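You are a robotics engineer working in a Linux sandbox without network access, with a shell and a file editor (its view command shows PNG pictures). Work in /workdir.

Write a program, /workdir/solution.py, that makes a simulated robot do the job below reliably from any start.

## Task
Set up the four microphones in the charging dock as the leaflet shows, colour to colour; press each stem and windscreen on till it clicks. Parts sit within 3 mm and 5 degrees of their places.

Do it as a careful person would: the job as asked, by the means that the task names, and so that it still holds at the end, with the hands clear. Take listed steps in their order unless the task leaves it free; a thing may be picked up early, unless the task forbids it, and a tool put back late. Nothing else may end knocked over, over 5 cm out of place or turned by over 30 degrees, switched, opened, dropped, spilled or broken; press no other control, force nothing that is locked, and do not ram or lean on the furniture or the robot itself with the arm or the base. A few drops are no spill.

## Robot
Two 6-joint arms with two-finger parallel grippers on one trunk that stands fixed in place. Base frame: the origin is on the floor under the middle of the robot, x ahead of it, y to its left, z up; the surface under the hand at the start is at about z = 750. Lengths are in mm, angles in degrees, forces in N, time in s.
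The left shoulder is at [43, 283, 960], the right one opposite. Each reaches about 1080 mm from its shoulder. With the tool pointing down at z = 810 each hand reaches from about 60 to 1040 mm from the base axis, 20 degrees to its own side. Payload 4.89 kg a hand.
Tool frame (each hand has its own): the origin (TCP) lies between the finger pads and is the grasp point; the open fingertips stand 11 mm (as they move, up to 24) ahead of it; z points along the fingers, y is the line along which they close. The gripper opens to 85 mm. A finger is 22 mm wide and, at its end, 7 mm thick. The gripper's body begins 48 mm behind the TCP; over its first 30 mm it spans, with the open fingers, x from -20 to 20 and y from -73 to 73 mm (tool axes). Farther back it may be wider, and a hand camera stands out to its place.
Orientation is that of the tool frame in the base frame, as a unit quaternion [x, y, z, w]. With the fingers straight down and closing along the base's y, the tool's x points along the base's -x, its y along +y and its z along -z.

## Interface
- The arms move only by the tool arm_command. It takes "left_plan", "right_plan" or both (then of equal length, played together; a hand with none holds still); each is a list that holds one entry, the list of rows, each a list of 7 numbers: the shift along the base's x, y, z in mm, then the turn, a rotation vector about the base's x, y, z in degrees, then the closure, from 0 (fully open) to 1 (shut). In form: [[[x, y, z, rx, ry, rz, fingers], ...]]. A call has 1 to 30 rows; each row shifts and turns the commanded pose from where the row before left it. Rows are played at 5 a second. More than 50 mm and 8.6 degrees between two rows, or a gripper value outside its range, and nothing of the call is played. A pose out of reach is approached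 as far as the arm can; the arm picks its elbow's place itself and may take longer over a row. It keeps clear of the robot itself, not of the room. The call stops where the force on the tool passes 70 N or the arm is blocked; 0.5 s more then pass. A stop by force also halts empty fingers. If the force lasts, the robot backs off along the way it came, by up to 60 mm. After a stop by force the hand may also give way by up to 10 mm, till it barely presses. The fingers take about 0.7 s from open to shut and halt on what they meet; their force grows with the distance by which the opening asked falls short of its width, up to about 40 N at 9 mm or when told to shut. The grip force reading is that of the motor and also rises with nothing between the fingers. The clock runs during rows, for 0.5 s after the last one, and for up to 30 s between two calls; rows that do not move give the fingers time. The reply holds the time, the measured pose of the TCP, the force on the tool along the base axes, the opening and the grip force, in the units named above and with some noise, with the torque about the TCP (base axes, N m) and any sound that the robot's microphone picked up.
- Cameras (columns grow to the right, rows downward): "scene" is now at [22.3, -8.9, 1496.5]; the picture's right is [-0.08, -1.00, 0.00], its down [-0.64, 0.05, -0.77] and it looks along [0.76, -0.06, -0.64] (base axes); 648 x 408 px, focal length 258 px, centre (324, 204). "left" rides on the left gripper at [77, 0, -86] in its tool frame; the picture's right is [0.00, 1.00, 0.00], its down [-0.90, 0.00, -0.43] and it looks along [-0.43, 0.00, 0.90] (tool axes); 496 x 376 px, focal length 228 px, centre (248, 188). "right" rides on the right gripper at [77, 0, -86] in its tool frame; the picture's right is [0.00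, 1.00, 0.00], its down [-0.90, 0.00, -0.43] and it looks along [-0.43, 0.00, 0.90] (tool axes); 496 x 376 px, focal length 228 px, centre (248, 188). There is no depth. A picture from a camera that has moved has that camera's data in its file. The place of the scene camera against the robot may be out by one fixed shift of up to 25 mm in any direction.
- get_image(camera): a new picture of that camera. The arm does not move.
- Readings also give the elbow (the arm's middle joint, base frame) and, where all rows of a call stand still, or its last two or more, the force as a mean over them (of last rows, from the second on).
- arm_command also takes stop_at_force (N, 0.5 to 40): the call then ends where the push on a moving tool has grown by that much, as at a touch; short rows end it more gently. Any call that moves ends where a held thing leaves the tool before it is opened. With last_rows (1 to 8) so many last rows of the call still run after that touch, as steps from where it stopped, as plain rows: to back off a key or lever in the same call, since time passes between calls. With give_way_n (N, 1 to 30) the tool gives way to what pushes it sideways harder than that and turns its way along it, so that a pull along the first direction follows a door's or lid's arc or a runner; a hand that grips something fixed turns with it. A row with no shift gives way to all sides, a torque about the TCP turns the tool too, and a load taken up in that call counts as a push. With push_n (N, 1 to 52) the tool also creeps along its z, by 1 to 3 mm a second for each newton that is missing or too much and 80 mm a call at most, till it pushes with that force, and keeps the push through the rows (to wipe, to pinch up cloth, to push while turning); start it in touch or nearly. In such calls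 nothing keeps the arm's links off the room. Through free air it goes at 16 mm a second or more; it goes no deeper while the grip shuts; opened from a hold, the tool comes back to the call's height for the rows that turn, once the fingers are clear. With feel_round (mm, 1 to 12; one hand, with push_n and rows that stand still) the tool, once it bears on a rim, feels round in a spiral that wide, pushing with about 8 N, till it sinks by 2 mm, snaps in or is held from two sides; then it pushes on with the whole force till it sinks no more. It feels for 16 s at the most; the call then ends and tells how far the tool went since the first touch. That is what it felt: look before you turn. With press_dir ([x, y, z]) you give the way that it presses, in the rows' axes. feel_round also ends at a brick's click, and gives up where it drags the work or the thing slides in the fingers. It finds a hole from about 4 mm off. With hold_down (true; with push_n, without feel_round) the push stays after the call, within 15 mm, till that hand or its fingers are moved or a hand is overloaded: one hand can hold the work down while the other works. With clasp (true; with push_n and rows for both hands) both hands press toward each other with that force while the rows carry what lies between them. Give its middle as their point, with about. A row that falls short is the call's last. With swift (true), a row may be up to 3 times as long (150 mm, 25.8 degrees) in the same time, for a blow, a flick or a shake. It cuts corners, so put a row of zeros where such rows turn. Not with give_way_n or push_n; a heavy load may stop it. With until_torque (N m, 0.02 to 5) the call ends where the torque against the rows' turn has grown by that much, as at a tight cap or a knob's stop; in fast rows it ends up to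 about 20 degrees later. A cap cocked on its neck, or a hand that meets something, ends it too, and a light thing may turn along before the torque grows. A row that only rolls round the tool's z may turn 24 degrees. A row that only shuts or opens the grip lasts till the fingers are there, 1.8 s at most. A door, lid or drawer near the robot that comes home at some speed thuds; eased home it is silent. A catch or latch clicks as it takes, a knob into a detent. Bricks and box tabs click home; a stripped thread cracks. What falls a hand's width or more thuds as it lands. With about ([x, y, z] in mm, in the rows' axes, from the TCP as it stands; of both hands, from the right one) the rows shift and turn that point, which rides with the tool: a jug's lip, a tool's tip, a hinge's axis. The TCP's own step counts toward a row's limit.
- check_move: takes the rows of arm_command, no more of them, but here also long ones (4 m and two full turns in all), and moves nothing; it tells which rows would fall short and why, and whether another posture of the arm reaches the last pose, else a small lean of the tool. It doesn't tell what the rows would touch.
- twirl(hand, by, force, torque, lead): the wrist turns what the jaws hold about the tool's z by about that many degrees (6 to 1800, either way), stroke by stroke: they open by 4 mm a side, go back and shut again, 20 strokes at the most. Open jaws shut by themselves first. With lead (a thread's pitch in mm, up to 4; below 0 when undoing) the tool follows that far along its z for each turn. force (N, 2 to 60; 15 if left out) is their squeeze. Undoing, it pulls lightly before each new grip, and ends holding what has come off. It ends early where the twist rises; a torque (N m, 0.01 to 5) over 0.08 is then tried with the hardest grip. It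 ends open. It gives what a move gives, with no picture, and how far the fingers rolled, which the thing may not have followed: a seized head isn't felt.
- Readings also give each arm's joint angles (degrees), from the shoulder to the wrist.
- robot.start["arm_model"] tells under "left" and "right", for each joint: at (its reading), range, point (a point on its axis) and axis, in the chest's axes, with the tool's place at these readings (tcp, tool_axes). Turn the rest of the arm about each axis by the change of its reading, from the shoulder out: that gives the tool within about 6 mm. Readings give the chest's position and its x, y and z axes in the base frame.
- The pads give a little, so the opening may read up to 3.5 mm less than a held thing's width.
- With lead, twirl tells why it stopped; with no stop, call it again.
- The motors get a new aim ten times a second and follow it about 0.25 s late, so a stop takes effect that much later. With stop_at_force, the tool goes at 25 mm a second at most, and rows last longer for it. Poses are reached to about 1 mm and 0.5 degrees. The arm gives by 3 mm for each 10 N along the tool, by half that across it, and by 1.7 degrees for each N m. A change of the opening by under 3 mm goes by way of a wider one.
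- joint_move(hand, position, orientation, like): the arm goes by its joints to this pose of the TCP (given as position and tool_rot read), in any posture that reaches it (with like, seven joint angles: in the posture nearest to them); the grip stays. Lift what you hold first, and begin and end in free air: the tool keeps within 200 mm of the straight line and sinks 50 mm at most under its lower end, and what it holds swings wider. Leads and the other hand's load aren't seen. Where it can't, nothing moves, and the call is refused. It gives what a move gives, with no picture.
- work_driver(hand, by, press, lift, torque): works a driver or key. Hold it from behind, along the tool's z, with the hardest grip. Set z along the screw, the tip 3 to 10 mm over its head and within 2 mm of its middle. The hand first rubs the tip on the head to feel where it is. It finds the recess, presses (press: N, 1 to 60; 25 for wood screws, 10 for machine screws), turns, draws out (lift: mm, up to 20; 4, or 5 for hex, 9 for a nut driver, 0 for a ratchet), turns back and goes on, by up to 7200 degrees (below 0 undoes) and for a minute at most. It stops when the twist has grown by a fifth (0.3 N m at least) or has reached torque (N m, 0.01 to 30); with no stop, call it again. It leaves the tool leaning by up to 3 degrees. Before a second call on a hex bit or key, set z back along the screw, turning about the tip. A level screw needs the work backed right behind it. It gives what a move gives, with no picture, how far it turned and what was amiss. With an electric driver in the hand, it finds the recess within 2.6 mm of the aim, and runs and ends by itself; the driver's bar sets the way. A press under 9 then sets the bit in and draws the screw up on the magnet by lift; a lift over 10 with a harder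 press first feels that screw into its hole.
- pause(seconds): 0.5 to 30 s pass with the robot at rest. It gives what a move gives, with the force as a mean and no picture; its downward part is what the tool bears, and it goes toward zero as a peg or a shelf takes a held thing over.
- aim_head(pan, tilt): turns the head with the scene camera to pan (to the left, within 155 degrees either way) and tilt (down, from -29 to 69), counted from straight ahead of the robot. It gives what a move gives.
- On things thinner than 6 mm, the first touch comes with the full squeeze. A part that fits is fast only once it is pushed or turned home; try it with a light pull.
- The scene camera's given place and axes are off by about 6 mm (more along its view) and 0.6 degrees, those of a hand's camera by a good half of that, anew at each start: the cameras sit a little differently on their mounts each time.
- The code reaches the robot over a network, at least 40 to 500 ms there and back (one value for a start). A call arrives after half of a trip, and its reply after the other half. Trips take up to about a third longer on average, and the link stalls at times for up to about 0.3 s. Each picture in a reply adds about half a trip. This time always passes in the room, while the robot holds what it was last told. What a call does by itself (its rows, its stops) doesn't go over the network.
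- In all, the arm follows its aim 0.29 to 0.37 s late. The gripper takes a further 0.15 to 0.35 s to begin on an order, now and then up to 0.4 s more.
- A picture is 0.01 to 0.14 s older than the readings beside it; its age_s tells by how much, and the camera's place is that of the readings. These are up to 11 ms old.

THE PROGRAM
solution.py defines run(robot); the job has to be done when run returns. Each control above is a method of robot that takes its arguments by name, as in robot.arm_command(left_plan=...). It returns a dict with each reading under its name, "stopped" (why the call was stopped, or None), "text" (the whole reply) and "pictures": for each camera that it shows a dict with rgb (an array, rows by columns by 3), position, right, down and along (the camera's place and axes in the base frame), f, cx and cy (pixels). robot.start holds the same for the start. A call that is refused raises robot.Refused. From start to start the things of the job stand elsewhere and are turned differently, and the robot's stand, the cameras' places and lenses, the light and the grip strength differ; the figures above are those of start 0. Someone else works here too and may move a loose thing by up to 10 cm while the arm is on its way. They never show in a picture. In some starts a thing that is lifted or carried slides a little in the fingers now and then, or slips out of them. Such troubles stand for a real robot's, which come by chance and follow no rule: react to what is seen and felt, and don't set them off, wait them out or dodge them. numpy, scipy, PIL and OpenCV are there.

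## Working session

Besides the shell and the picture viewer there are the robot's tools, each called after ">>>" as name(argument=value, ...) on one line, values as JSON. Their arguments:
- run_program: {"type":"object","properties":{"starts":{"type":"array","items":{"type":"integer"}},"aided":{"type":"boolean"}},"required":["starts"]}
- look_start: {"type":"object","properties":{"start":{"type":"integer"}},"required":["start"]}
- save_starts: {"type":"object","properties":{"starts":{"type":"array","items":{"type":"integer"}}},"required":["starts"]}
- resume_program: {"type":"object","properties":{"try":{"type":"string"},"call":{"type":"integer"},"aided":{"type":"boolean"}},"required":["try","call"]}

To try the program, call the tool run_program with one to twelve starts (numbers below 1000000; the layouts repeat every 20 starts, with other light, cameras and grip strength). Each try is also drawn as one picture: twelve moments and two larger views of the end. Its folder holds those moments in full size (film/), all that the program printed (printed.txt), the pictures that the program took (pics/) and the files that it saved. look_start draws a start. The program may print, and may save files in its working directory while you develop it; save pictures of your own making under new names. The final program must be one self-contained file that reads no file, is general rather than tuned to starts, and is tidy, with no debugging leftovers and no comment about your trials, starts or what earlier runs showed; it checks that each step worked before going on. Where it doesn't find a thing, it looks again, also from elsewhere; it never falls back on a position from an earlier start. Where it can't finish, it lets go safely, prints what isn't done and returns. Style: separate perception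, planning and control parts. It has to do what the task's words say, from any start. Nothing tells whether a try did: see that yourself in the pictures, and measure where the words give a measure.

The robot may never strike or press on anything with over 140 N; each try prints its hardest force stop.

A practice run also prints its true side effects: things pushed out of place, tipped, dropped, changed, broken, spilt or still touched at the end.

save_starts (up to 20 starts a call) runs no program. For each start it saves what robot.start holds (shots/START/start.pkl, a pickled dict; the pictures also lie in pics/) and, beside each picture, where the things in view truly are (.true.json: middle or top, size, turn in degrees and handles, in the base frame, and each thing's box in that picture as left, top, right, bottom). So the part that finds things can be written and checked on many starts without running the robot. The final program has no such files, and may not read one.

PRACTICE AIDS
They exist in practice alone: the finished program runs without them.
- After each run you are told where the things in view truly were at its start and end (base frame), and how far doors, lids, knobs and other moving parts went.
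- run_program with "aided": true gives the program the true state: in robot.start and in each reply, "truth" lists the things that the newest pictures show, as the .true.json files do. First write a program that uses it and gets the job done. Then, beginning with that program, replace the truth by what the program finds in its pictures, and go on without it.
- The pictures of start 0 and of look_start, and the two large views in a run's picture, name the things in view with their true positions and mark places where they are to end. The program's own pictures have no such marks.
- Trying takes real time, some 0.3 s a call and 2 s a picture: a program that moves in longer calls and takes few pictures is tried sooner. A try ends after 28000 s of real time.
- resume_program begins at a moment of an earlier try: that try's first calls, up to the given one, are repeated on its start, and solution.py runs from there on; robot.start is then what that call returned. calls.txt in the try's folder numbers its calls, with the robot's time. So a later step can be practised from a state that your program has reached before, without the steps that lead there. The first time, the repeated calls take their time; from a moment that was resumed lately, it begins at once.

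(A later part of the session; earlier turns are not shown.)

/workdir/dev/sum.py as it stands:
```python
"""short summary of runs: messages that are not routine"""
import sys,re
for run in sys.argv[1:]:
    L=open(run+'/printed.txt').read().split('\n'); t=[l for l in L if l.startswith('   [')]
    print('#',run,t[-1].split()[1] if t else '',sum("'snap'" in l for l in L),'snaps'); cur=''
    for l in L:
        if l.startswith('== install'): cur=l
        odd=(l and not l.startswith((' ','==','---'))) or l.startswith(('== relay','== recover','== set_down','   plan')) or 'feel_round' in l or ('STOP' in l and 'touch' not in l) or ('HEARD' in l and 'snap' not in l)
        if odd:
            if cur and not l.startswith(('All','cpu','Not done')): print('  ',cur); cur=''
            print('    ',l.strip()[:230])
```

>>> run_program(starts=[4,2], aided=true)

```text
start 4: the program ran to its end; ended at 775 s after 347 calls; force stops 0; side effects: none; picture: runs/009_start4/film.png
truly, at the start (base frame, mm): microphone base middle [843.0, -321.0, 787.0], turned 6.0 degrees; battery pack middle [682.0, 207.0, 790.0], turned -94.0 degrees; microphone base middle [688.0, -339.0, 787.0], turned 6.0 degrees; battery pack middle [759.0, 202.0, 790.0], turned -94.0 degrees; microphone base middle [920.0, -312.0, 787.0], turned 6.0 degrees; battery pack middle [837.0, 197.0, 790.0], turned -94.0 degrees; microphone base middle [765.0, -330.0, 787.0], turned 6.0 degrees; battery pack middle [915.0, 192.0, 790.0], turned -94.0 degrees; gooseneck stem middle [754.0, 115.0, 860.0], turned -94.0 degrees; foam windscreen middle [912.0, 146.0, 790.0], turned -94.0 degrees; gooseneck stem middle [910.0, 105.0, 860.0], turned -94.0 degrees; foam windscreen middle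 [834.0, 151.0, 790.0], turned -94.0 degrees; gooseneck stem middle [676.0, 120.0, 860.0], turned -94.0 degrees; foam windscreen middle [757.0, 156.0, 790.0], turned -94.0 degrees; gooseneck stem middle [832.0, 110.0, 860.0], turned -94.0 degrees; foam windscreen middle [679.0, 161.0, 790.0], turned -94.0 degrees
truly, at the end (base frame, mm): microphone base middle [809.0, 23.0, 779.0], turned -91.0 degrees; battery pack middle [837.0, -197.0, 790.0], turned -90.0 degrees; microphone base middle [808.0, -50.0, 779.0], turned -91.0 degrees; battery pack middle [837.0, -123.0, 790.0], turned -91.0 degrees; microphone base middle [807.0, -123.0, 779.0], turned -91.0 degrees; battery pack middle [838.0, -50.0, 790.0], turned -91.0 degrees; microphone base middle [806.0, -196.0, 779.0], turned -91.0 degrees; battery pack middle [839.0, 23.0, 790.0], turned -91.0 degrees; gooseneck stem middle [806.0, 23.0, 871.0], turned -92.0 degrees; foam windscreen middle [806.0, 23.0, 953.0], turned -137.0 degrees; gooseneck stem middle [805.0, -50.0, 871.0], turned -75.0 degrees; foam windscreen middle [805.0, -50.0, 953.0], turned -55.0 degrees; gooseneck stem middle [804.0, -123.0, 871.0], turned -90.0 degrees; foam windscreen middle [804.0, -123.0, 953.0], turned -144.0 degrees; gooseneck stem middle [803.0, -196.0, 871.0], turned -100.0 degrees; foam windscreen middle [803.0, -196.0, 953.0], turned -152.0 degrees
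------------------------------------------------------------------------------------------------------------------------------------------------------------------------------------------------------------------------------------------------------------------------------------------------------------------------------------------------------------------------------------------------------------------------------------------------------------------------------------------------------------------------------------------------------------------------------------------------------------------------------------------------------------------------------------------------------------------------------------------------------------------------------------------------------------------------------------------------------------------------------------------------------------------------------------------------------------------------------------------------------------------------------------------------------------------------------------------------------------------------------------------------------------------------------------------------------------------------------------------------------------------------------------------------------------------------------------------------------------------------------------------------------------------------------------------------------------------------------------------------------------------------------------------------------------------------------------------------------------------------------------------------------------------------------------------------------------------------------------------------------------------------------------------------------------------------------------------------------------------------------------------------------------------------------------------------------------------------------------------------------------------------------------------------------------------------------------------------------------------------------------------------------------------------------------------------------------------------------------------------------------------------------------------------------------------------------------------------------------------------------------------------------------------------------------------------------------------------------------------------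---------------------------------------------------------------------------------------------------

start 2: the program ran to its end; ended at 876 s after 402 calls; force stops 0; side effects: none; picture: runs/009_start2/film.png
truly, at the start (base frame, mm): microphone base middle [819.0, -324.0, 787.0], turned 0.0 degrees; battery pack middle [670.0, 195.0, 790.0], turned -93.0 degrees; microphone base middle [663.0, -325.0, 787.0], turned 0.0 degrees; battery pack middle [748.0, 191.0, 790.0], turned -93.0 degrees; microphone base middle [897.0, -324.0, 787.0], turned 0.0 degrees; battery pack middle [860.0, 132.0, 790.0], turned 101.0 degrees; microphone base middle [741.0, -324.0, 787.0], turned 0.0 degrees; battery pack middle [903.0, 183.0, 790.0], turned -93.0 degrees; gooseneck stem middle [743.0, 104.0, 860.0], turned -93.0 degrees; foam windscreen middle [901.0, 137.0, 790.0], turned -93.0 degrees; gooseneck stem middle [899.0, 96.0, 860.0], turned -93.0 degrees; foam windscreen middle [823.0, 141.0, 790.0], turned -93.0 degrees; gooseneck stem middle [665.0, 108.0, 860.0], turned -93.0 degrees; foam windscreen middle [745.0, 145.0, 790.0], turned -93.0 degrees; gooseneck stem middle [821.0, 100.0, 860.0], turned -93.0 degrees; foam windscreen middle [667.0, 149.0, 790.0], turned -93.0 degrees
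truly, at the end (base frame, mm): microphone base middle [807.0, 24.0, 779.0], turned -89.0 degrees; battery pack middle [837.0, -196.0, 790.0], turned -91.0 degrees; microphone base middle [806.0, -49.0, 779.0], turned -90.0 degrees; battery pack middle [836.0, -121.0, 790.0], turned -90.0 degrees; microphone base middle [806.0, -121.0, 779.0], turned -90.0 degrees; battery pack middle [836.0, -49.0, 790.0], turned 90.0 degrees; microphone base middle [807.0, -195.0, 779.0], turned -90.0 degrees; battery pack middle [836.0, 25.0, 790.0], turned 91.0 degrees; gooseneck stem middle [804.0, 24.0, 871.0], turned -92.0 degrees; foam windscreen middle [804.0, 24.0, 953.0], turned -150.0 degrees; gooseneck stem middle [803.0, -49.0, 871.0], turned -84.0 degrees; foam windscreen middle [803.0, -49.0, 953.0], turned -137.0 degrees; gooseneck stem middle [803.0, -121.0, 871.0], turned -95.0 degrees; foam windscreen middle [803.0, -121.0, 953.0], turned -156.0 degrees; gooseneck stem middle [804.0, -195.0, 871.0], turned -111.0 degrees; foam windscreen middle [804.0, -195.0, 953.0], turned -161.0 degrees
--------------------------------------------------------------------------------------------------------------------------------------------------------------------------------------------------------------------------------------------------------------------------------------------------------------------------------------------------------------------------------------------------------------------------------------------------------------------------------------------------------------------------------------------------------------------------------------------------------------------------------------------------------------------------------------------------------------------------------------------------------------------------------------------------------------------------------------------------------------------------------------------------------------------------------------------------------------------------------------------------------------------------------------------------------------------------------------------------------------------------------------------------------------------------------------------------------------------------------------------------------------------------------------------------------------------------------------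-------------------------------------------------------------------------------------------------------------------------------------------------------------------------------------------------------------------------------------------------------------------------------------------------------------------------------------------------------------------------------------------------------------------------------------------------------------------------------------------------------------------------------------------------------------------------------------------------------------------------------------------------------------------------------------------------------------------------------------------------------------------------------------------------------------------------------------------------------------------------------------------------------------------------------------------------------------------------------------------------------------------------------------------------------------------------------------------------------------------------------------------------------------------------------------------------------------------------------------------------------------
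```

```bash
cd /workdir; cp solution.py dev/sol_009.py; python3 dev/sum.py runs/009_start4 runs/009_start2; ls runs/009_start4 | grep -v pkl; head -c 600 runs/009_start4/calls.txt; tail -3 runs/009_start4/calls.txt | cut -c1-300; grep "== install" runs/009_start2/printed.txt
```

```text
# runs/009_start4 t774.7 8 snaps
   == install green base green right h25 w50 lean 0 short 0.0 m5.6
     [73] t189.4 r 3r d[0. 0. 0.] {'push_n': 10, 'feel_round': 4, 'press_dir': [0, 0, -1]} at [804.3, -122.3, 798.6] F [0.4, -0.4, -1.7] w 50.1 21.6 STOP stopped in row 3 (right hand): it sank and bears again, or is held from two sides
   == install blue base blue right h25 w50 lean 0 short 0.0 m5.6
     [93] t243.6 r 3r d[0. 0. 0.] {'push_n': 10, 'feel_round': 4, 'press_dir': [0, 0, -1]} at [807.9, -49.8, 798.0] F [-15.8, -2.8, 8.1] w 49.9 22.2  ['the right tool went since the first touch: [3.8, 0.0, -1.1]']
   == install yellow stem yellow right h165 w11.2 lean -20 short 0.0 m4.4
     [196] t482.9 r 3r d[0. 0. 0.] {'push_n': 10, 'feel_round': 4, 'press_dir': [0, 0, -1]} at [801.2, -196.5, 972.8] F [0.1, -0.2, 6.3] w 11.5 21.9  ['the right tool went since the first touch: [-0.2, -0.8, -1.4]']
     All four microphones are set up.
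     cpu 48.6
# runs/009_start2 t876.1 8 snaps
   == install battery blue left h34 w14 lean 5 short 0.4 m2.1
     blue battery: it does not seem to sit right
     == recover battery
   == install blue windscreen blue left h19 w28 lean -15 short 0.0 m3.7
     blue windscreen: the fingers did not get down to it
     == recover blue windscreen
     All four microphones are set up.
     cpu 79.1
calls.txt
film
film.png
pics
printed.txt
solution.py
1 3.2 s arm_command
2 6.1 s arm_command
3 6.3 s get_image
4 8.8 s arm_command
5 9.2 s get_image
6 13.8 s arm_command
7 14.2 s get_image
8 20.5 s arm_command
9 20.8 s get_image
10 25.1 s arm_command
11 25.4 s get_image
12 29.1 s arm_command
13 29.4 s get_image
14 34.0 s arm_command
15 38.7 s arm_command
16 39.0 s get_image
17 43.6 s arm_command
18 43.9 s get_image
19 50.2 s arm_command
20 50.5 s get_image
21 54.8 s arm_command
22 55.0 s get_image
23 58.5 s arm_command
24 58.8 s get_image
25 62.8 s arm_command
26 63.1 s get_image
27 66.8 s arm_command
28 67.2 s get_image
29 70.6 s arm_command
30345 768.7 s arm_command
346 769.0 s get_image
347 774.7 s arm_command
== install yellow base yellow right h25 w50 lean 0 short 0.0 m5.6
== install green base green right h25 w50 lean 0 short 0.0 m5.6
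== install blue base blue right h25 w50 lean 0 short 0.0 m5.6
== install red base red right h25 w50 lean -5 short 0.0 m4.5
== install battery yellow right h34 w36 lean 0 short 0.0 m5.1
== install battery green right h34 w36 lean -10 short 1.3 m4.3
== install battery blue left h34 w14 lean 5 short 0.4 m2.1
== install battery red left h34 w14 lean 0 short 0.0 m4.2
== install yellow stem yellow right h165 w11.2 lean -15 short 0.0 m4.7
== install green stem green right h165 w11.2 lean 0 short 0.0 m6.0
== install blue stem blue left h165 w11.2 lean -10 short 0.0 m5.1
== install red stem red left h165 w11.2 lean 0 short 0.0 m6.0
== install yellow windscreen yellow right h19 w28 lean 0 short 0.0 m3.9
== install green windscreen green right h19 w28 lean 0 short 0.0 m3.9
== install blue windscreen blue left h19 w28 lean -15 short 0.0 m3.7
== install blue windscreen blue left h19 w28 lean -10 short 0.0 m4.0
== install red windscreen red left h19 w28 lean 0 short 0.0 m3.9
```

View /workdir/runs/009_start2/film.png

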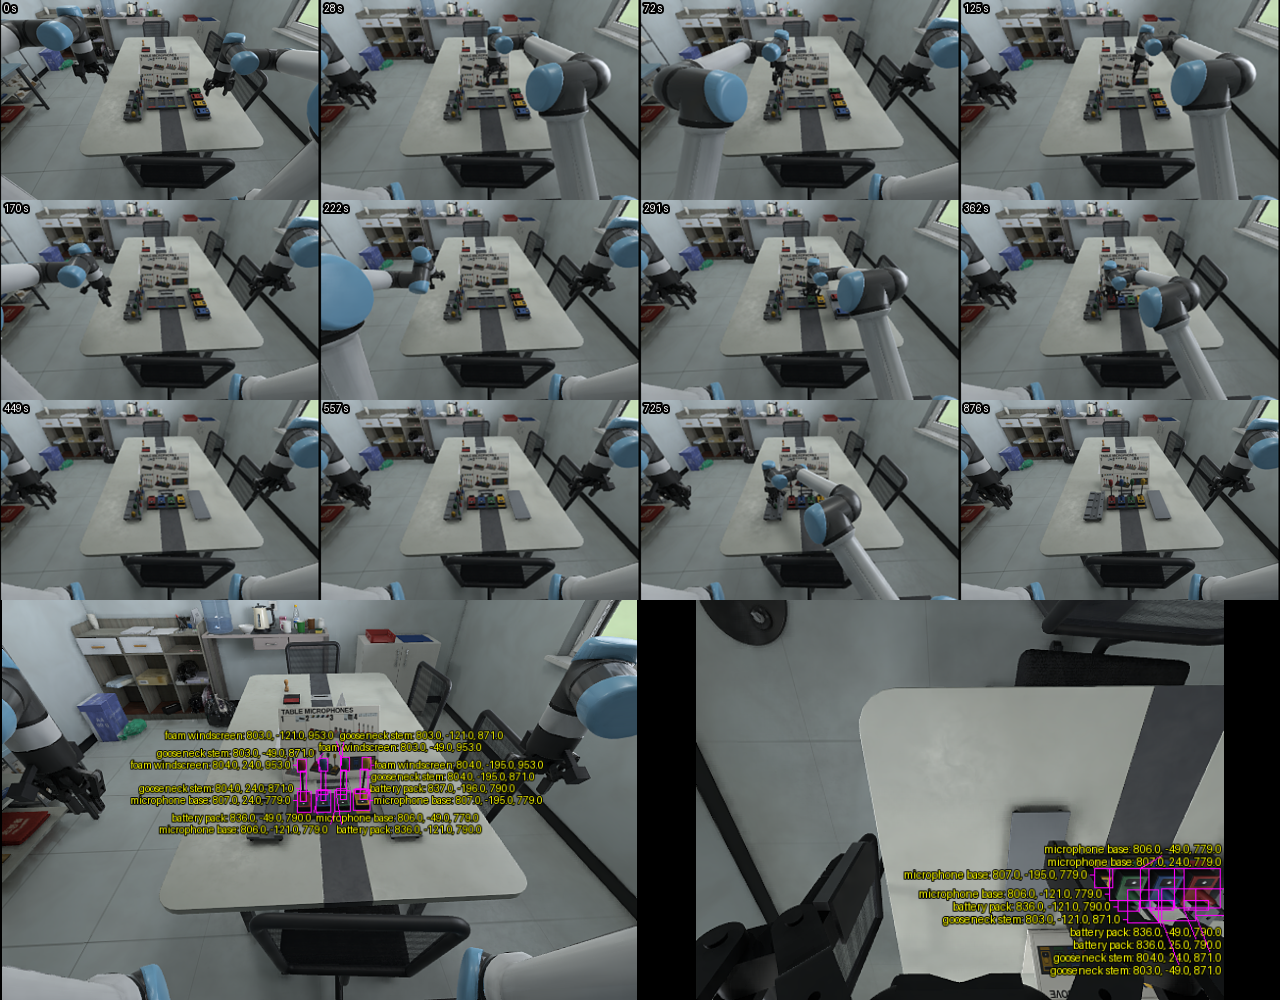

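```bash
cd /workdir && ls && wc -l src/* && cat build.sh && cat src/0_head.py src/1_perception.py
```

```text
__pycache__
build.sh
dev
pics
runs
shots
solution.py
src
start0
  130 src/0_head.py
  415 src/1_perception.py
  289 src/2_search.py
  493 src/3_planning.py
  104 src/4_control.py
  311 src/5_job.py
 1742 total
#!/bin/bash
cd /workdir; cat src/[0-9]_*.py > dev/lib.py
if [ "$1" = final ]; then cp dev/lib.py solution.py; else cat dev/lib.py dev/debug.py $1 > solution.py; fi
python3 -m py_compile solution.py
"""Set up four table microphones in their charging dock.

The leaflet's order is kept: bases, battery packs, stems, windscreens.
Lengths are in mm, angles in degrees, forces in N.  A pose is a 4 x 4 matrix
in the robot's base frame unless it is said to be in another one.
"""
import itertools
from dataclasses import dataclass
from functools import cached_property

import cv2
import numpy as np
from scipy.ndimage import distance_transform_edt, gaussian_filter, gaussian_filter1d, map_coordinates
from scipy.spatial import ConvexHull
from scipy.spatial.transform import Rotation

HANDS = ("left", "right")
COLOURS = ("red", "blue", "green", "yellow")
KINDS = ("base", "battery", "stem", "windscreen")
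UP = np.array([0.0, 0.0, 1.0])

# Sizes of the kit.
TABLE_Z = 750.0         # a first guess, measured anew on the dock
DOCK_HEIGHT = 22.0
BAY_PITCH = 73.0
BAY_DEPTH = 10.0
LABEL_X = -56.5         # the colour labels lie in front of the bays
BASE_HEIGHT = 34.0
SOCKET_X = -3.2
SLOT_X = 30.0
SLOT_DEPTH = 26.0
PLUG_LENGTH = 14.0
COLLAR_TOP = 151.0
STEM_LENGTH = 177.0
TRAY_HEIGHT = 20.0
TRAY_PITCH = 78.0
LEAFLET_LEAN = 30.0
HEIGHTS = {"base": BASE_HEIGHT, "battery": 40.0, "stem": STEM_LENGTH, "windscreen": 40.0}
ROUND = ("stem", "windscreen")


# ============================================================== geometry

def pose_of(position=(0, 0, 0), yaw=0.0, pitch=0.0, roll=0.0):
    pose = np.eye(4)
    pose[:3, :3] = Rotation.from_euler("ZYX", [yaw, pitch, roll], degrees=True).as_matrix()
    pose[:3, 3] = position
    return pose


def twist_of(shift, turn):
    """The pose that a shift and a rotation vector (radians) lead to."""
    pose = pose_of(shift)
    pose[:3, :3] = Rotation.from_rotvec(turn).as_matrix()
    return pose


def shifted(pose, shift):
    return pose_of(shift) @ pose


def raised(pose, height):
    return shifted(pose, height * UP)


def inverse(pose):
    return np.linalg.inv(pose)


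def apply(pose, points):
    return np.asarray(points, float) @ pose[:3, :3].T + pose[:3, 3]


def apply_all(poses, points):
    """The same points under each of many poses."""
    return np.einsum("nij,pj->npi", poses[:, :3, :3], points) + poses[:, None, :3, 3]


def poses_of(positions, rotations):
    poses = np.tile(np.eye(4), (len(rotations), 1, 1))
    poses[:, :3, :3], poses[:, :3, 3] = rotations, positions
    return poses


def unit(vectors):
    return vectors / (np.linalg.norm(vectors, axis=-1, keepdims=True) + 1e-12)


def yaw_of(pose):
    return np.degrees(np.arctan2(pose[1, 0], pose[0, 0]))


def tilt_of(pose):
    return np.degrees(np.arccos(np.clip(pose[2, 2], -1, 1)))


def distance(a, b):
    return np.linalg.norm(a[:3, 3] - b[:3, 3])


def angle_between(a, b):
    return np.degrees(Rotation.from_matrix(a[:3, :3].T @ b[:3, :3]).magnitude())


FINGERS_DOWN = np.diag([-1.0, 1.0, -1.0, 1.0])


def tool_pose(position, yaw=0.0, lean=0.0):
    """Fingers down; with a lean they point partly the way the camera looks."""
    return pose_of(position, yaw, -lean) @ FINGERS_DOWN


def fingertip(opening):
    """How far the fingertips stand ahead of the TCP at this opening."""
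    return 24.0 - 13.0 * (np.clip(opening - 10.0, 0, None) / 75.0) ** 2.2


def box(xs, ys, zs):
    return np.array(list(itertools.product(xs, ys, zs)), float)


def disc(x, y, z, radius, corners=24):
    angle = np.arange(corners) * 2 * np.pi / corners
    return np.column_stack([x + radius * np.cos(angle), y + radius * np.sin(angle),
                            np.full(corners, float(z))])


def lathe(*profile):
    return np.vstack([disc(0, 0, z, radius) for radius, z in profile])


# ============================================================ perception
#
# A thing is a set of convex pieces.  Its pose is found by moving it until the
# pieces' outlines lie on edges of the right kind in one or more pictures.

HUES = {"red": (0.82, -0.39, -0.42), "blue": (-0.62, -0.14, 0.76),
        "green": (-0.50, 0.81, -0.31), "yellow": (0.58, 0.21, -0.79)}


class Piece:
    """A convex solid, or a print on a face.

    cue: what sets it off from its surroundings: a colour, "dark", "light",
    "any", or None where it only hides things.  facing: the normal of a print.
    heights: the range of z in which its outline is to be trusted.  A curved
    piece is shaded at its outline, so that any edge there may be its own.
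    """

    def __init__(self, corners, cue, facing=None, heights=(-np.inf, np.inf), curved=False):
        self.corners, self.cue, self.heights, self.curved = corners, cue, heights, curved
        self.facing = None if facing is None else np.array(facing, float)
        self.planes = None
        if facing is None:
            self.planes = np.unique(ConvexHull(corners).equations.round(4), axis=0)
        self.middle = (corners.min(0) + corners.max(0)) / 2
        self.radius = np.linalg.norm(corners - self.middle, axis=1).max()


def dock_pieces(colours):
    """Origin: on the top, amid the bays; x points from the labels to the bays."""
    pieces = []
    for index, colour in enumerate(colours):
        y = bay_offset(index)
        pieces.append(Piece(box((LABEL_X - 7.5, LABEL_X + 7.5), (y - 25, y + 25), [0.6]), colour, UP))
        pieces.append(Piece(box((-45.2, 45.2), (y - 26.1, y + 26.1), [-0.3]), "dark", UP))
    return pieces


def bay_offset(index):
    return (1.5 - index) * BAY_PITCH


def base_pieces(colour):
    """Origin: under the middle; x points from the button to the battery slot."""
    top = BASE_HEIGHT
    button = np.vstack([disc(x, y, top + 0.6, 4.1, 16) for x in (-34.85, -21.15) for y in (-13.85, 13.85)])
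    return [Piece(box((-43.6, 43.6), (-24.65, 24.65), (top - 3, top)), colour),
            Piece(box((-43.6, 43.6), (-24.65, 24.65), (0, top - 3)), None),
            Piece(button, "dark", UP),
            Piece(disc(-28, 0, top + 0.6, 3.7), "light", UP),
            Piece(disc(SOCKET_X, 0, top - 0.4, 5.8), "dark", UP),
            Piece(box((SLOT_X - 7.7, SLOT_X + 7.7), (-18.7, 18.7), [top - 0.4]), "dark", UP)]


def battery_pieces(_colour):
    """Origin: under the middle; the label looks toward -x."""
    pieces = [Piece(box((-6.2, 6.2), (-17.55, 17.55), (0, 40)), "any"),
              Piece(box((-6.2, 6.2), (-17.55, 17.55), [40.05]), "any", UP)]
    for side in (-1, 1):
        pieces.append(Piece(box([6.25 * side], (-17.55, 17.55), (30, 40)), "dark", (side, 0, 0)))
    return pieces


def stem_pieces(colour):
    """Origin: the tip of the plug."""
    return [Piece(lathe((7.7, PLUG_LENGTH), (7.7, 42.9), (5.4, 47.7)), colour, curved=True),
            Piece(lathe((5.6, 139.7), (7.4, 143.5), (7.4, COLLAR_TOP + 0.4)), colour,
                  heights=(0, 147), curved=True),
            Piece(lathe((3.7, 47), (3.7, 140)), "any", heights=(52, 135), curved=True),
            Piece(lathe((5.6, COLLAR_TOP), (5.6, 173.1), (3.8, STEM_LENGTH)), "any",
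                  heights=(156, np.inf), curved=True)]


def windscreen_pieces(colour):
    """Origin: the middle of the opening underneath."""
    return [Piece(lathe((10, 0), (13, 3), (13.8, 7), (13.95, 26), (13.2, 32), (10.6, 37), (6, 40.4)),
                  colour, curved=True)]


PIECES = {"base": base_pieces, "battery": battery_pieces,
          "stem": stem_pieces, "windscreen": windscreen_pieces}


def gripper_pieces(opening):
    """What the hand hides from its own camera, in the tool frame."""
    half, tip = opening / 2, fingertip(opening)
    pieces = [Piece(box((-22, 22), (-45, 45), (-80, -46)), None)]
    for side in (-1, 1):
        finger = np.vstack([box((-12, 12), side * np.array([half - 1, half + 8.5]), [tip + 1.5]),
                            box((-12, 12), side * np.array([half - 1, half + 16]), [tip - 22, tip - 40])])
        linkage = np.vstack([box((-16, 16), side * np.array([half, half + 26]), [tip - 38]),
                             box((-21, 21), side * np.array([4, 76]), [-52, -80])])
        pieces += [Piece(finger, None), Piece(linkage, None)]
    return pieces


@dataclass(eq=False)
class Thing:
    kind: str
    colour: str
    pose: np.ndarray
    pieces: list = None
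    done: bool = False

    def __post_init__(self):
        if self.pieces is None:
            self.pieces = PIECES[self.kind](self.colour)

    def __str__(self):
        return f"{self.colour} {self.kind}" if self.colour else self.kind

    def at(self, pose):
        return Thing(self.kind, self.colour, pose, self.pieces)

    @property
    def middle(self):
        return apply(self.pose, (0, 0, HEIGHTS[self.kind] / 2))


def stated_pose(picture):
    axes = np.column_stack([picture["right"], picture["down"], picture["along"]])
    pose = pose_of(picture["position"])
    pose[:3, :3] = Rotation.from_matrix(axes).as_matrix()
    return pose


class Camera:
    """A hand camera's mount in the tool frame: as stated, and as calibrated."""

    def __init__(self, picture, tool):
        self.stated = inverse(tool) @ stated_pose(picture)
        self.mount = self.stated.copy()


class View:
    """One picture of a hand camera, freed of its colour cast."""

    def __init__(self, picture, camera, opening):
        self.camera = camera
        self.tool = stated_pose(picture) @ inverse(camera.stated)
        self.gripper = Thing("gripper", None, self.tool, gripper_pieces(opening))
        self.focal = picture["f"]
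        self.centre = np.array([picture["cx"], picture["cy"]]) - 0.5
        rgb = np.asarray(picture["rgb"], np.float32)
        self.size = np.array(rgb.shape[1::-1])
        grey = rgb.mean(2)
        plain = (grey > 40) & (grey < 230) & (np.ptp(rgb, axis=2) < 0.35 * grey)
        if plain.sum() > 500:
            rgb = rgb / np.median(rgb[plain] / grey[plain, None], axis=0)
        self.rgb = rgb
        self.cues = {colour: rgb @ np.float32(hue) for colour, hue in HUES.items()}
        self.cues["light"] = rgb.mean(2)
        self.cues["dark"] = -self.cues["light"]
        self.masks, self.fields = {}, {}

    @property
    def pose(self):
        return self.tool @ self.camera.mount

    def local(self, points):
        pose = self.pose
        return (points - pose[:3, 3]) @ pose[:3, :3]

    def project(self, points):
        local = self.local(points)
        return self.centre + self.focal * local[..., :2] / np.maximum(local[..., 2:], 1.0)

    def inside(self, pixels, border=4):
        return ((pixels >= border) & (pixels <= self.size - 1 - border)).all(-1)

    def on_level(self, pixels, z):
        """Where the rays through these pixels meet the level z."""
        pose = self.pose
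        flat = (np.asarray(pixels, float) - self.centre) / self.focal
        rays = flat @ pose[:3, :2].T + pose[:3, 2]
        return pose[:3, 3] + rays * (z - pose[2, 3]) / np.minimum(rays[..., 2:], -1e-3)

    def sample(self, image, pixels):
        """An image's values at these pixels; beyond its border, those of the border."""
        spots = np.rint(pixels).astype(int).clip(0, self.size - 1)
        return image[spots[..., 1], spots[..., 0]]

    def mask(self, colour, faint=False):
        """Where the picture has this colour."""
        if (colour, faint) not in self.masks:
            smooth = cv2.GaussianBlur(self.rgb, (0, 0), 0.7)
            grey = smooth.mean(2)
            chroma = np.linalg.norm(smooth - grey[..., None], axis=2)
            purity, strength = (0.82, 0.5) if faint else (0.88, 1.0)
            self.masks[colour, faint] = ((smooth @ np.float32(HUES[colour]) > purity * chroma)
                                         & (chroma > strength * (0.2 * grey + 3)))
        return self.masks[colour, faint]

    def cover(self, things, cue=None, margin=0):
        """Where the things' pieces lie in the picture: all of them, or those with one cue."""
        covered = np.zeros(self.size[::-1], np.uint8)
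        for thing in things:
            for piece in thing.pieces:
                corners = apply(thing.pose, piece.corners)
                if cue in (None, piece.cue) and self.local(corners)[:, 2].min() > 15:
                    ring = cv2.convexHull(np.rint(self.project(corners)).astype(np.int32))
                    cv2.fillConvexPoly(covered, ring, 1)
        return cv2.dilate(covered, np.ones((2 * margin + 1,) * 2, np.uint8)) > 0

    @cached_property
    def open_to_view(self):
        """Where the picture shows the room: off its border and off the gripper."""
        free = np.zeros(self.size[::-1], bool)
        free[2:-2, 2:-2] = True
        return free & ~self.cover([self.gripper])

    def field(self, cue, blur):
        """The edges' normals as complex numbers of up to unit length; for "any", their squares."""
        if (cue, blur) not in self.fields:
            layers = self.rgb if cue == "any" else self.cues[cue][..., None]
            down, right = np.gradient(gaussian_filter(layers, (blur, blur, 0)), axis=(0, 1))
            slopes = right + 1j * down
            power = (np.abs(slopes) ** 2).mean(2) + (4 / blur) ** 2
            normals = (slopes ** 2).mean(2) / power if cue == "any" else -slopes[..., 0] / np.sqrt(power)
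            self.fields[cue, blur] = normals * self.open_to_view
        return self.fields[cue, blur]


def patches(mask, least=12):
    """The pixels of each connected patch of a mask."""
    count, labels, stats, _ = cv2.connectedComponentsWithStats(mask.astype(np.uint8), connectivity=4)
    return [np.argwhere(labels == index)[:, ::-1].astype(float)
            for index in range(1, count) if stats[index, cv2.CC_STAT_AREA] >= least]


def outline(view, piece, pose, spacing=1.5):
    """Points on a piece's outline, in its own frame, and their normals in the picture."""
    nothing = np.zeros((0, 3)), np.zeros((0, 2))
    corners = apply(pose, piece.corners)
    if view.local(corners)[:, 2].min() < 15:
        return nothing
    if piece.facing is not None:
        if unit(view.pose[:3, 3] - corners.mean(0)) @ pose[:3, :3] @ piece.facing < 0.2:
            return nothing
    pixels = view.project(corners)
    ring = cv2.convexHull(pixels.astype(np.float32), returnPoints=False)[:, 0]
    sides = pixels[np.roll(ring, -1)] - pixels[ring]
    lengths = np.linalg.norm(sides, axis=1)
    ends = np.cumsum(lengths)
    marks = np.arange(spacing / 2, ends[-1], max(spacing, ends[-1] / 400))
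    side = np.searchsorted(ends, marks)
    rest = ((ends[side] - marks) / lengths[side])[:, None]
    points = piece.corners[ring][side] * rest + piece.corners[np.roll(ring, -1)][side] * (1 - rest)
    normals = (sides[side] / lengths[side, None])[:, ::-1] * (1, -1)
    trusted = (points[:, 2] >= piece.heights[0]) & (points[:, 2] <= piece.heights[1])
    return points[trusted], normals[trusted]


def hidden(eye, points, things, skip=None):
    """Which of the points lie behind a solid piece of one of the things."""
    result = np.zeros(len(points), bool)
    rays = points - eye
    lengths = np.linalg.norm(rays, axis=1)
    rays = rays / lengths[:, None]
    for thing in things:
        origin = (eye - thing.pose[:3, 3]) @ thing.pose[:3, :3]
        local = rays @ thing.pose[:3, :3]
        for piece in thing.pieces:
            if piece.planes is None or piece is skip:
                continue
            gap = piece.middle - origin
            near = np.flatnonzero(gap @ gap - (local @ gap) ** 2 < piece.radius ** 2)
            if len(near) == 0:
                continue
            slope = local[near] @ piece.planes[:, :3].T
            slope[np.abs(slope) < 1e-9] = 1e-9
            crossing = -(piece.planes[:, :3] @ origin + piece.planes[:, 3]) / slope
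            enter = np.where(slope < 0, crossing, 0).max(1).clip(0)
            leave = np.where(slope > 0, crossing, np.inf).min(1)
            result[near] |= np.minimum(leave, lengths[near] - 1.5) > enter + 0.5
    return result


def nearest_edges(view, pixels, normals, cue, reach):
    """How far along each normal the best edge lies, and whether there is one."""
    steps = np.arange(-reach - 2, reach + 2.01, 0.5)
    spots = pixels[:, None] + steps[None, :, None] * normals[:, None]
    layers = view.rgb.transpose(2, 0, 1) if cue == "any" else [view.cues[cue]]
    profiles = [map_coordinates(layer, [spots[..., 1], spots[..., 0]], order=1, mode="nearest")
                for layer in layers]
    drops = -2 * gaussian_filter1d(profiles, 1.2, axis=2, order=1)
    drop = np.sqrt((drops ** 2).mean(0)) if cue == "any" else drops[0]
    peak = np.zeros_like(drop, bool)
    peak[:, 3:-3] = (drop[:, 3:-3] >= drop[:, 2:-4]) & (drop[:, 3:-3] >= drop[:, 4:-2])
    merit = np.sqrt(np.clip(drop, 0, None)) * peak * np.exp(-0.5 * (steps / reach) ** 2)
    best = merit.argmax(1).clip(1, len(steps) - 2)
    rows = np.arange(len(best))
    before, here, after = (drop[rows, best + k] for k in (-1, 0, 1))
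    fine = 0.5 * (before - after) / np.minimum(before - 2 * here + after, -1e-6)
    return steps[best] + 0.5 * fine.clip(-1, 1), peak[rows, best] & (here > 2.5)


@dataclass
class Match:
    """The visible outline of a thing in one view, and the edges found near it."""
    view: View
    points: np.ndarray      # in the thing's frame
    normals: np.ndarray
    edges: np.ndarray       # pixels
    found: np.ndarray
    coloured: np.ndarray

    def misses(self, pose):
        return ((self.view.project(apply(pose, self.points)) - self.edges) * self.normals).sum(1)


def match(view, thing, others, reach):
    eye = view.pose[:3, 3]
    rows = [(np.zeros((0, 3)), np.zeros((0, 2)), np.zeros((0, 2)), np.zeros(0, bool), np.zeros(0, bool))]
    for piece in thing.pieces:
        if piece.cue is None:
            continue
        points, normals = outline(view, piece, thing.pose)
        placed = apply(thing.pose, points)
        pixels = view.project(placed)
        seen = view.inside(pixels) & ~hidden(eye, placed, [thing], skip=piece)
        if seen.any():
            points, normals, pixels = points[seen], normals[seen], pixels[seen]
            cue = "any" if piece.curved and reach < 3 else piece.cue
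            offsets, found = nearest_edges(view, pixels, normals, cue, reach)
            edges = pixels + offsets[:, None] * normals
            if piece.cue in HUES:
                inset = 2.5 if piece.curved else 1.5
                found &= view.sample(view.mask(piece.cue, faint=True), edges - inset * normals)
            rows.append((points, normals, edges, found, np.full(len(points), piece.cue in HUES)))
    columns = [np.concatenate(column) for column in zip(*rows)]
    clear = ~hidden(eye, apply(thing.pose, columns[0]), [view.gripper, *others])
    return Match(view, *(column[clear] for column in columns))


@dataclass
class Fit:
    pose: np.ndarray
    support: float          # the share of the visible outline that lies on an edge
    count: int              # how many points of the outline are visible

    def good(self, support=0.6):
        return self.support >= support and self.count >= 25


UPRIGHT = (30, 30, 0.3, 0.1, 0.1, 20)      # how far x, y, z and the turns about them may be off
WIDE, NARROW = (9, 6, 4, 2.5, 2, 2), (4, 2.5, 2, 2)
MOUNT_DOUBT = (4, 4, 6, 0.5, 0.5, 0.5)
EDGE_NOISE = 1.0


def stiffness(doubt):
    return 1 / np.concatenate([doubt[:3], np.radians(doubt[3:])]) ** 2


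def fit(thing, views, others=(), doubt=UPRIGHT, reaches=NARROW, frame=None, calibrate=False):
    """Move a thing onto the edges in the views.

    doubt: how far its pose may be off along and about the axes of frame (by
    default the base axes at the thing).  With calibrate, the mount of the
    views' camera is corrected along with it.
    """
    frame = pose_of(thing.pose[:3, 3]) if frame is None else frame
    others = [other for other in others if other.pieces is not thing.pieces]
    camera, pose = views[0].camera, thing.pose
    prior = stiffness(doubt)
    if calibrate:
        prior = np.concatenate([prior, stiffness(MOUNT_DOUBT)])
    moved = np.zeros(len(prior))
    for reach in reaches:
        matches = [match(view, thing.at(pose), others, reach) for view in views]
        for _ in range(3):
            hessian, gradient = np.diag(prior), prior * moved
            for pairs in matches:
                misses = pairs.misses(pose)
                weights = pairs.found / (1 + (misses / (0.25 * reach)) ** 2) / EDGE_NOISE ** 2
                slopes = miss_slopes(pairs, pose, frame)[:, :len(prior)]
                hessian = hessian + slopes.T @ (weights[:, None] * slopes)
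                gradient = gradient + slopes.T @ (weights * misses)
            step = -np.linalg.solve(hessian, gradient)
            moved += step
            step_pose = twist_of(step[:3], step[3:6])
            pose = frame @ step_pose @ inverse(frame) @ pose
            frame = shifted(frame, frame[:3, :3] @ step[:3])
            if calibrate:
                camera.mount = camera.mount @ twist_of(step[6:9], step[9:])
    hits = np.concatenate([pairs.found & (np.abs(pairs.misses(pose)) < 0.9) for pairs in matches])
    coloured = np.concatenate([pairs.coloured for pairs in matches])
    support = hits.mean() if len(hits) else 0.0
    if any(piece.cue in HUES for piece in thing.pieces):
        support = min(support, hits[coloured].mean() + 0.25) if coloured.sum() >= 12 else 0.0
    return Fit(pose, support, len(hits))


def refit(thing, views, others, tight, loose, frame=None):
    """Fit a thing that is likely to be within the tight doubt, but may only be within the loose one."""
    first = fit(thing, views, others, tight, NARROW, frame)
    if first.support > 0.9:
        return first
    second = fit(thing, views, others, loose, WIDE, frame)
    return second if second.support > first.support + 0.1 else first


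def miss_slopes(pairs, pose, frame):
    """How each miss changes as the thing moves in frame, and as the camera moves on its mount."""
    view = pairs.view
    points = apply(pose, pairs.points)
    local = view.local(points)
    depth = local[:, 2:]
    pull = view.focal / depth * np.column_stack(
        [pairs.normals, -(pairs.normals * local[:, :2] / depth).sum(1)])
    in_frame = pull @ view.pose[:3, :3].T @ frame[:3, :3]
    lever = apply(inverse(frame), points)
    return np.hstack([in_frame, np.cross(lever, in_frame), -pull, -np.cross(local, pull)])
```

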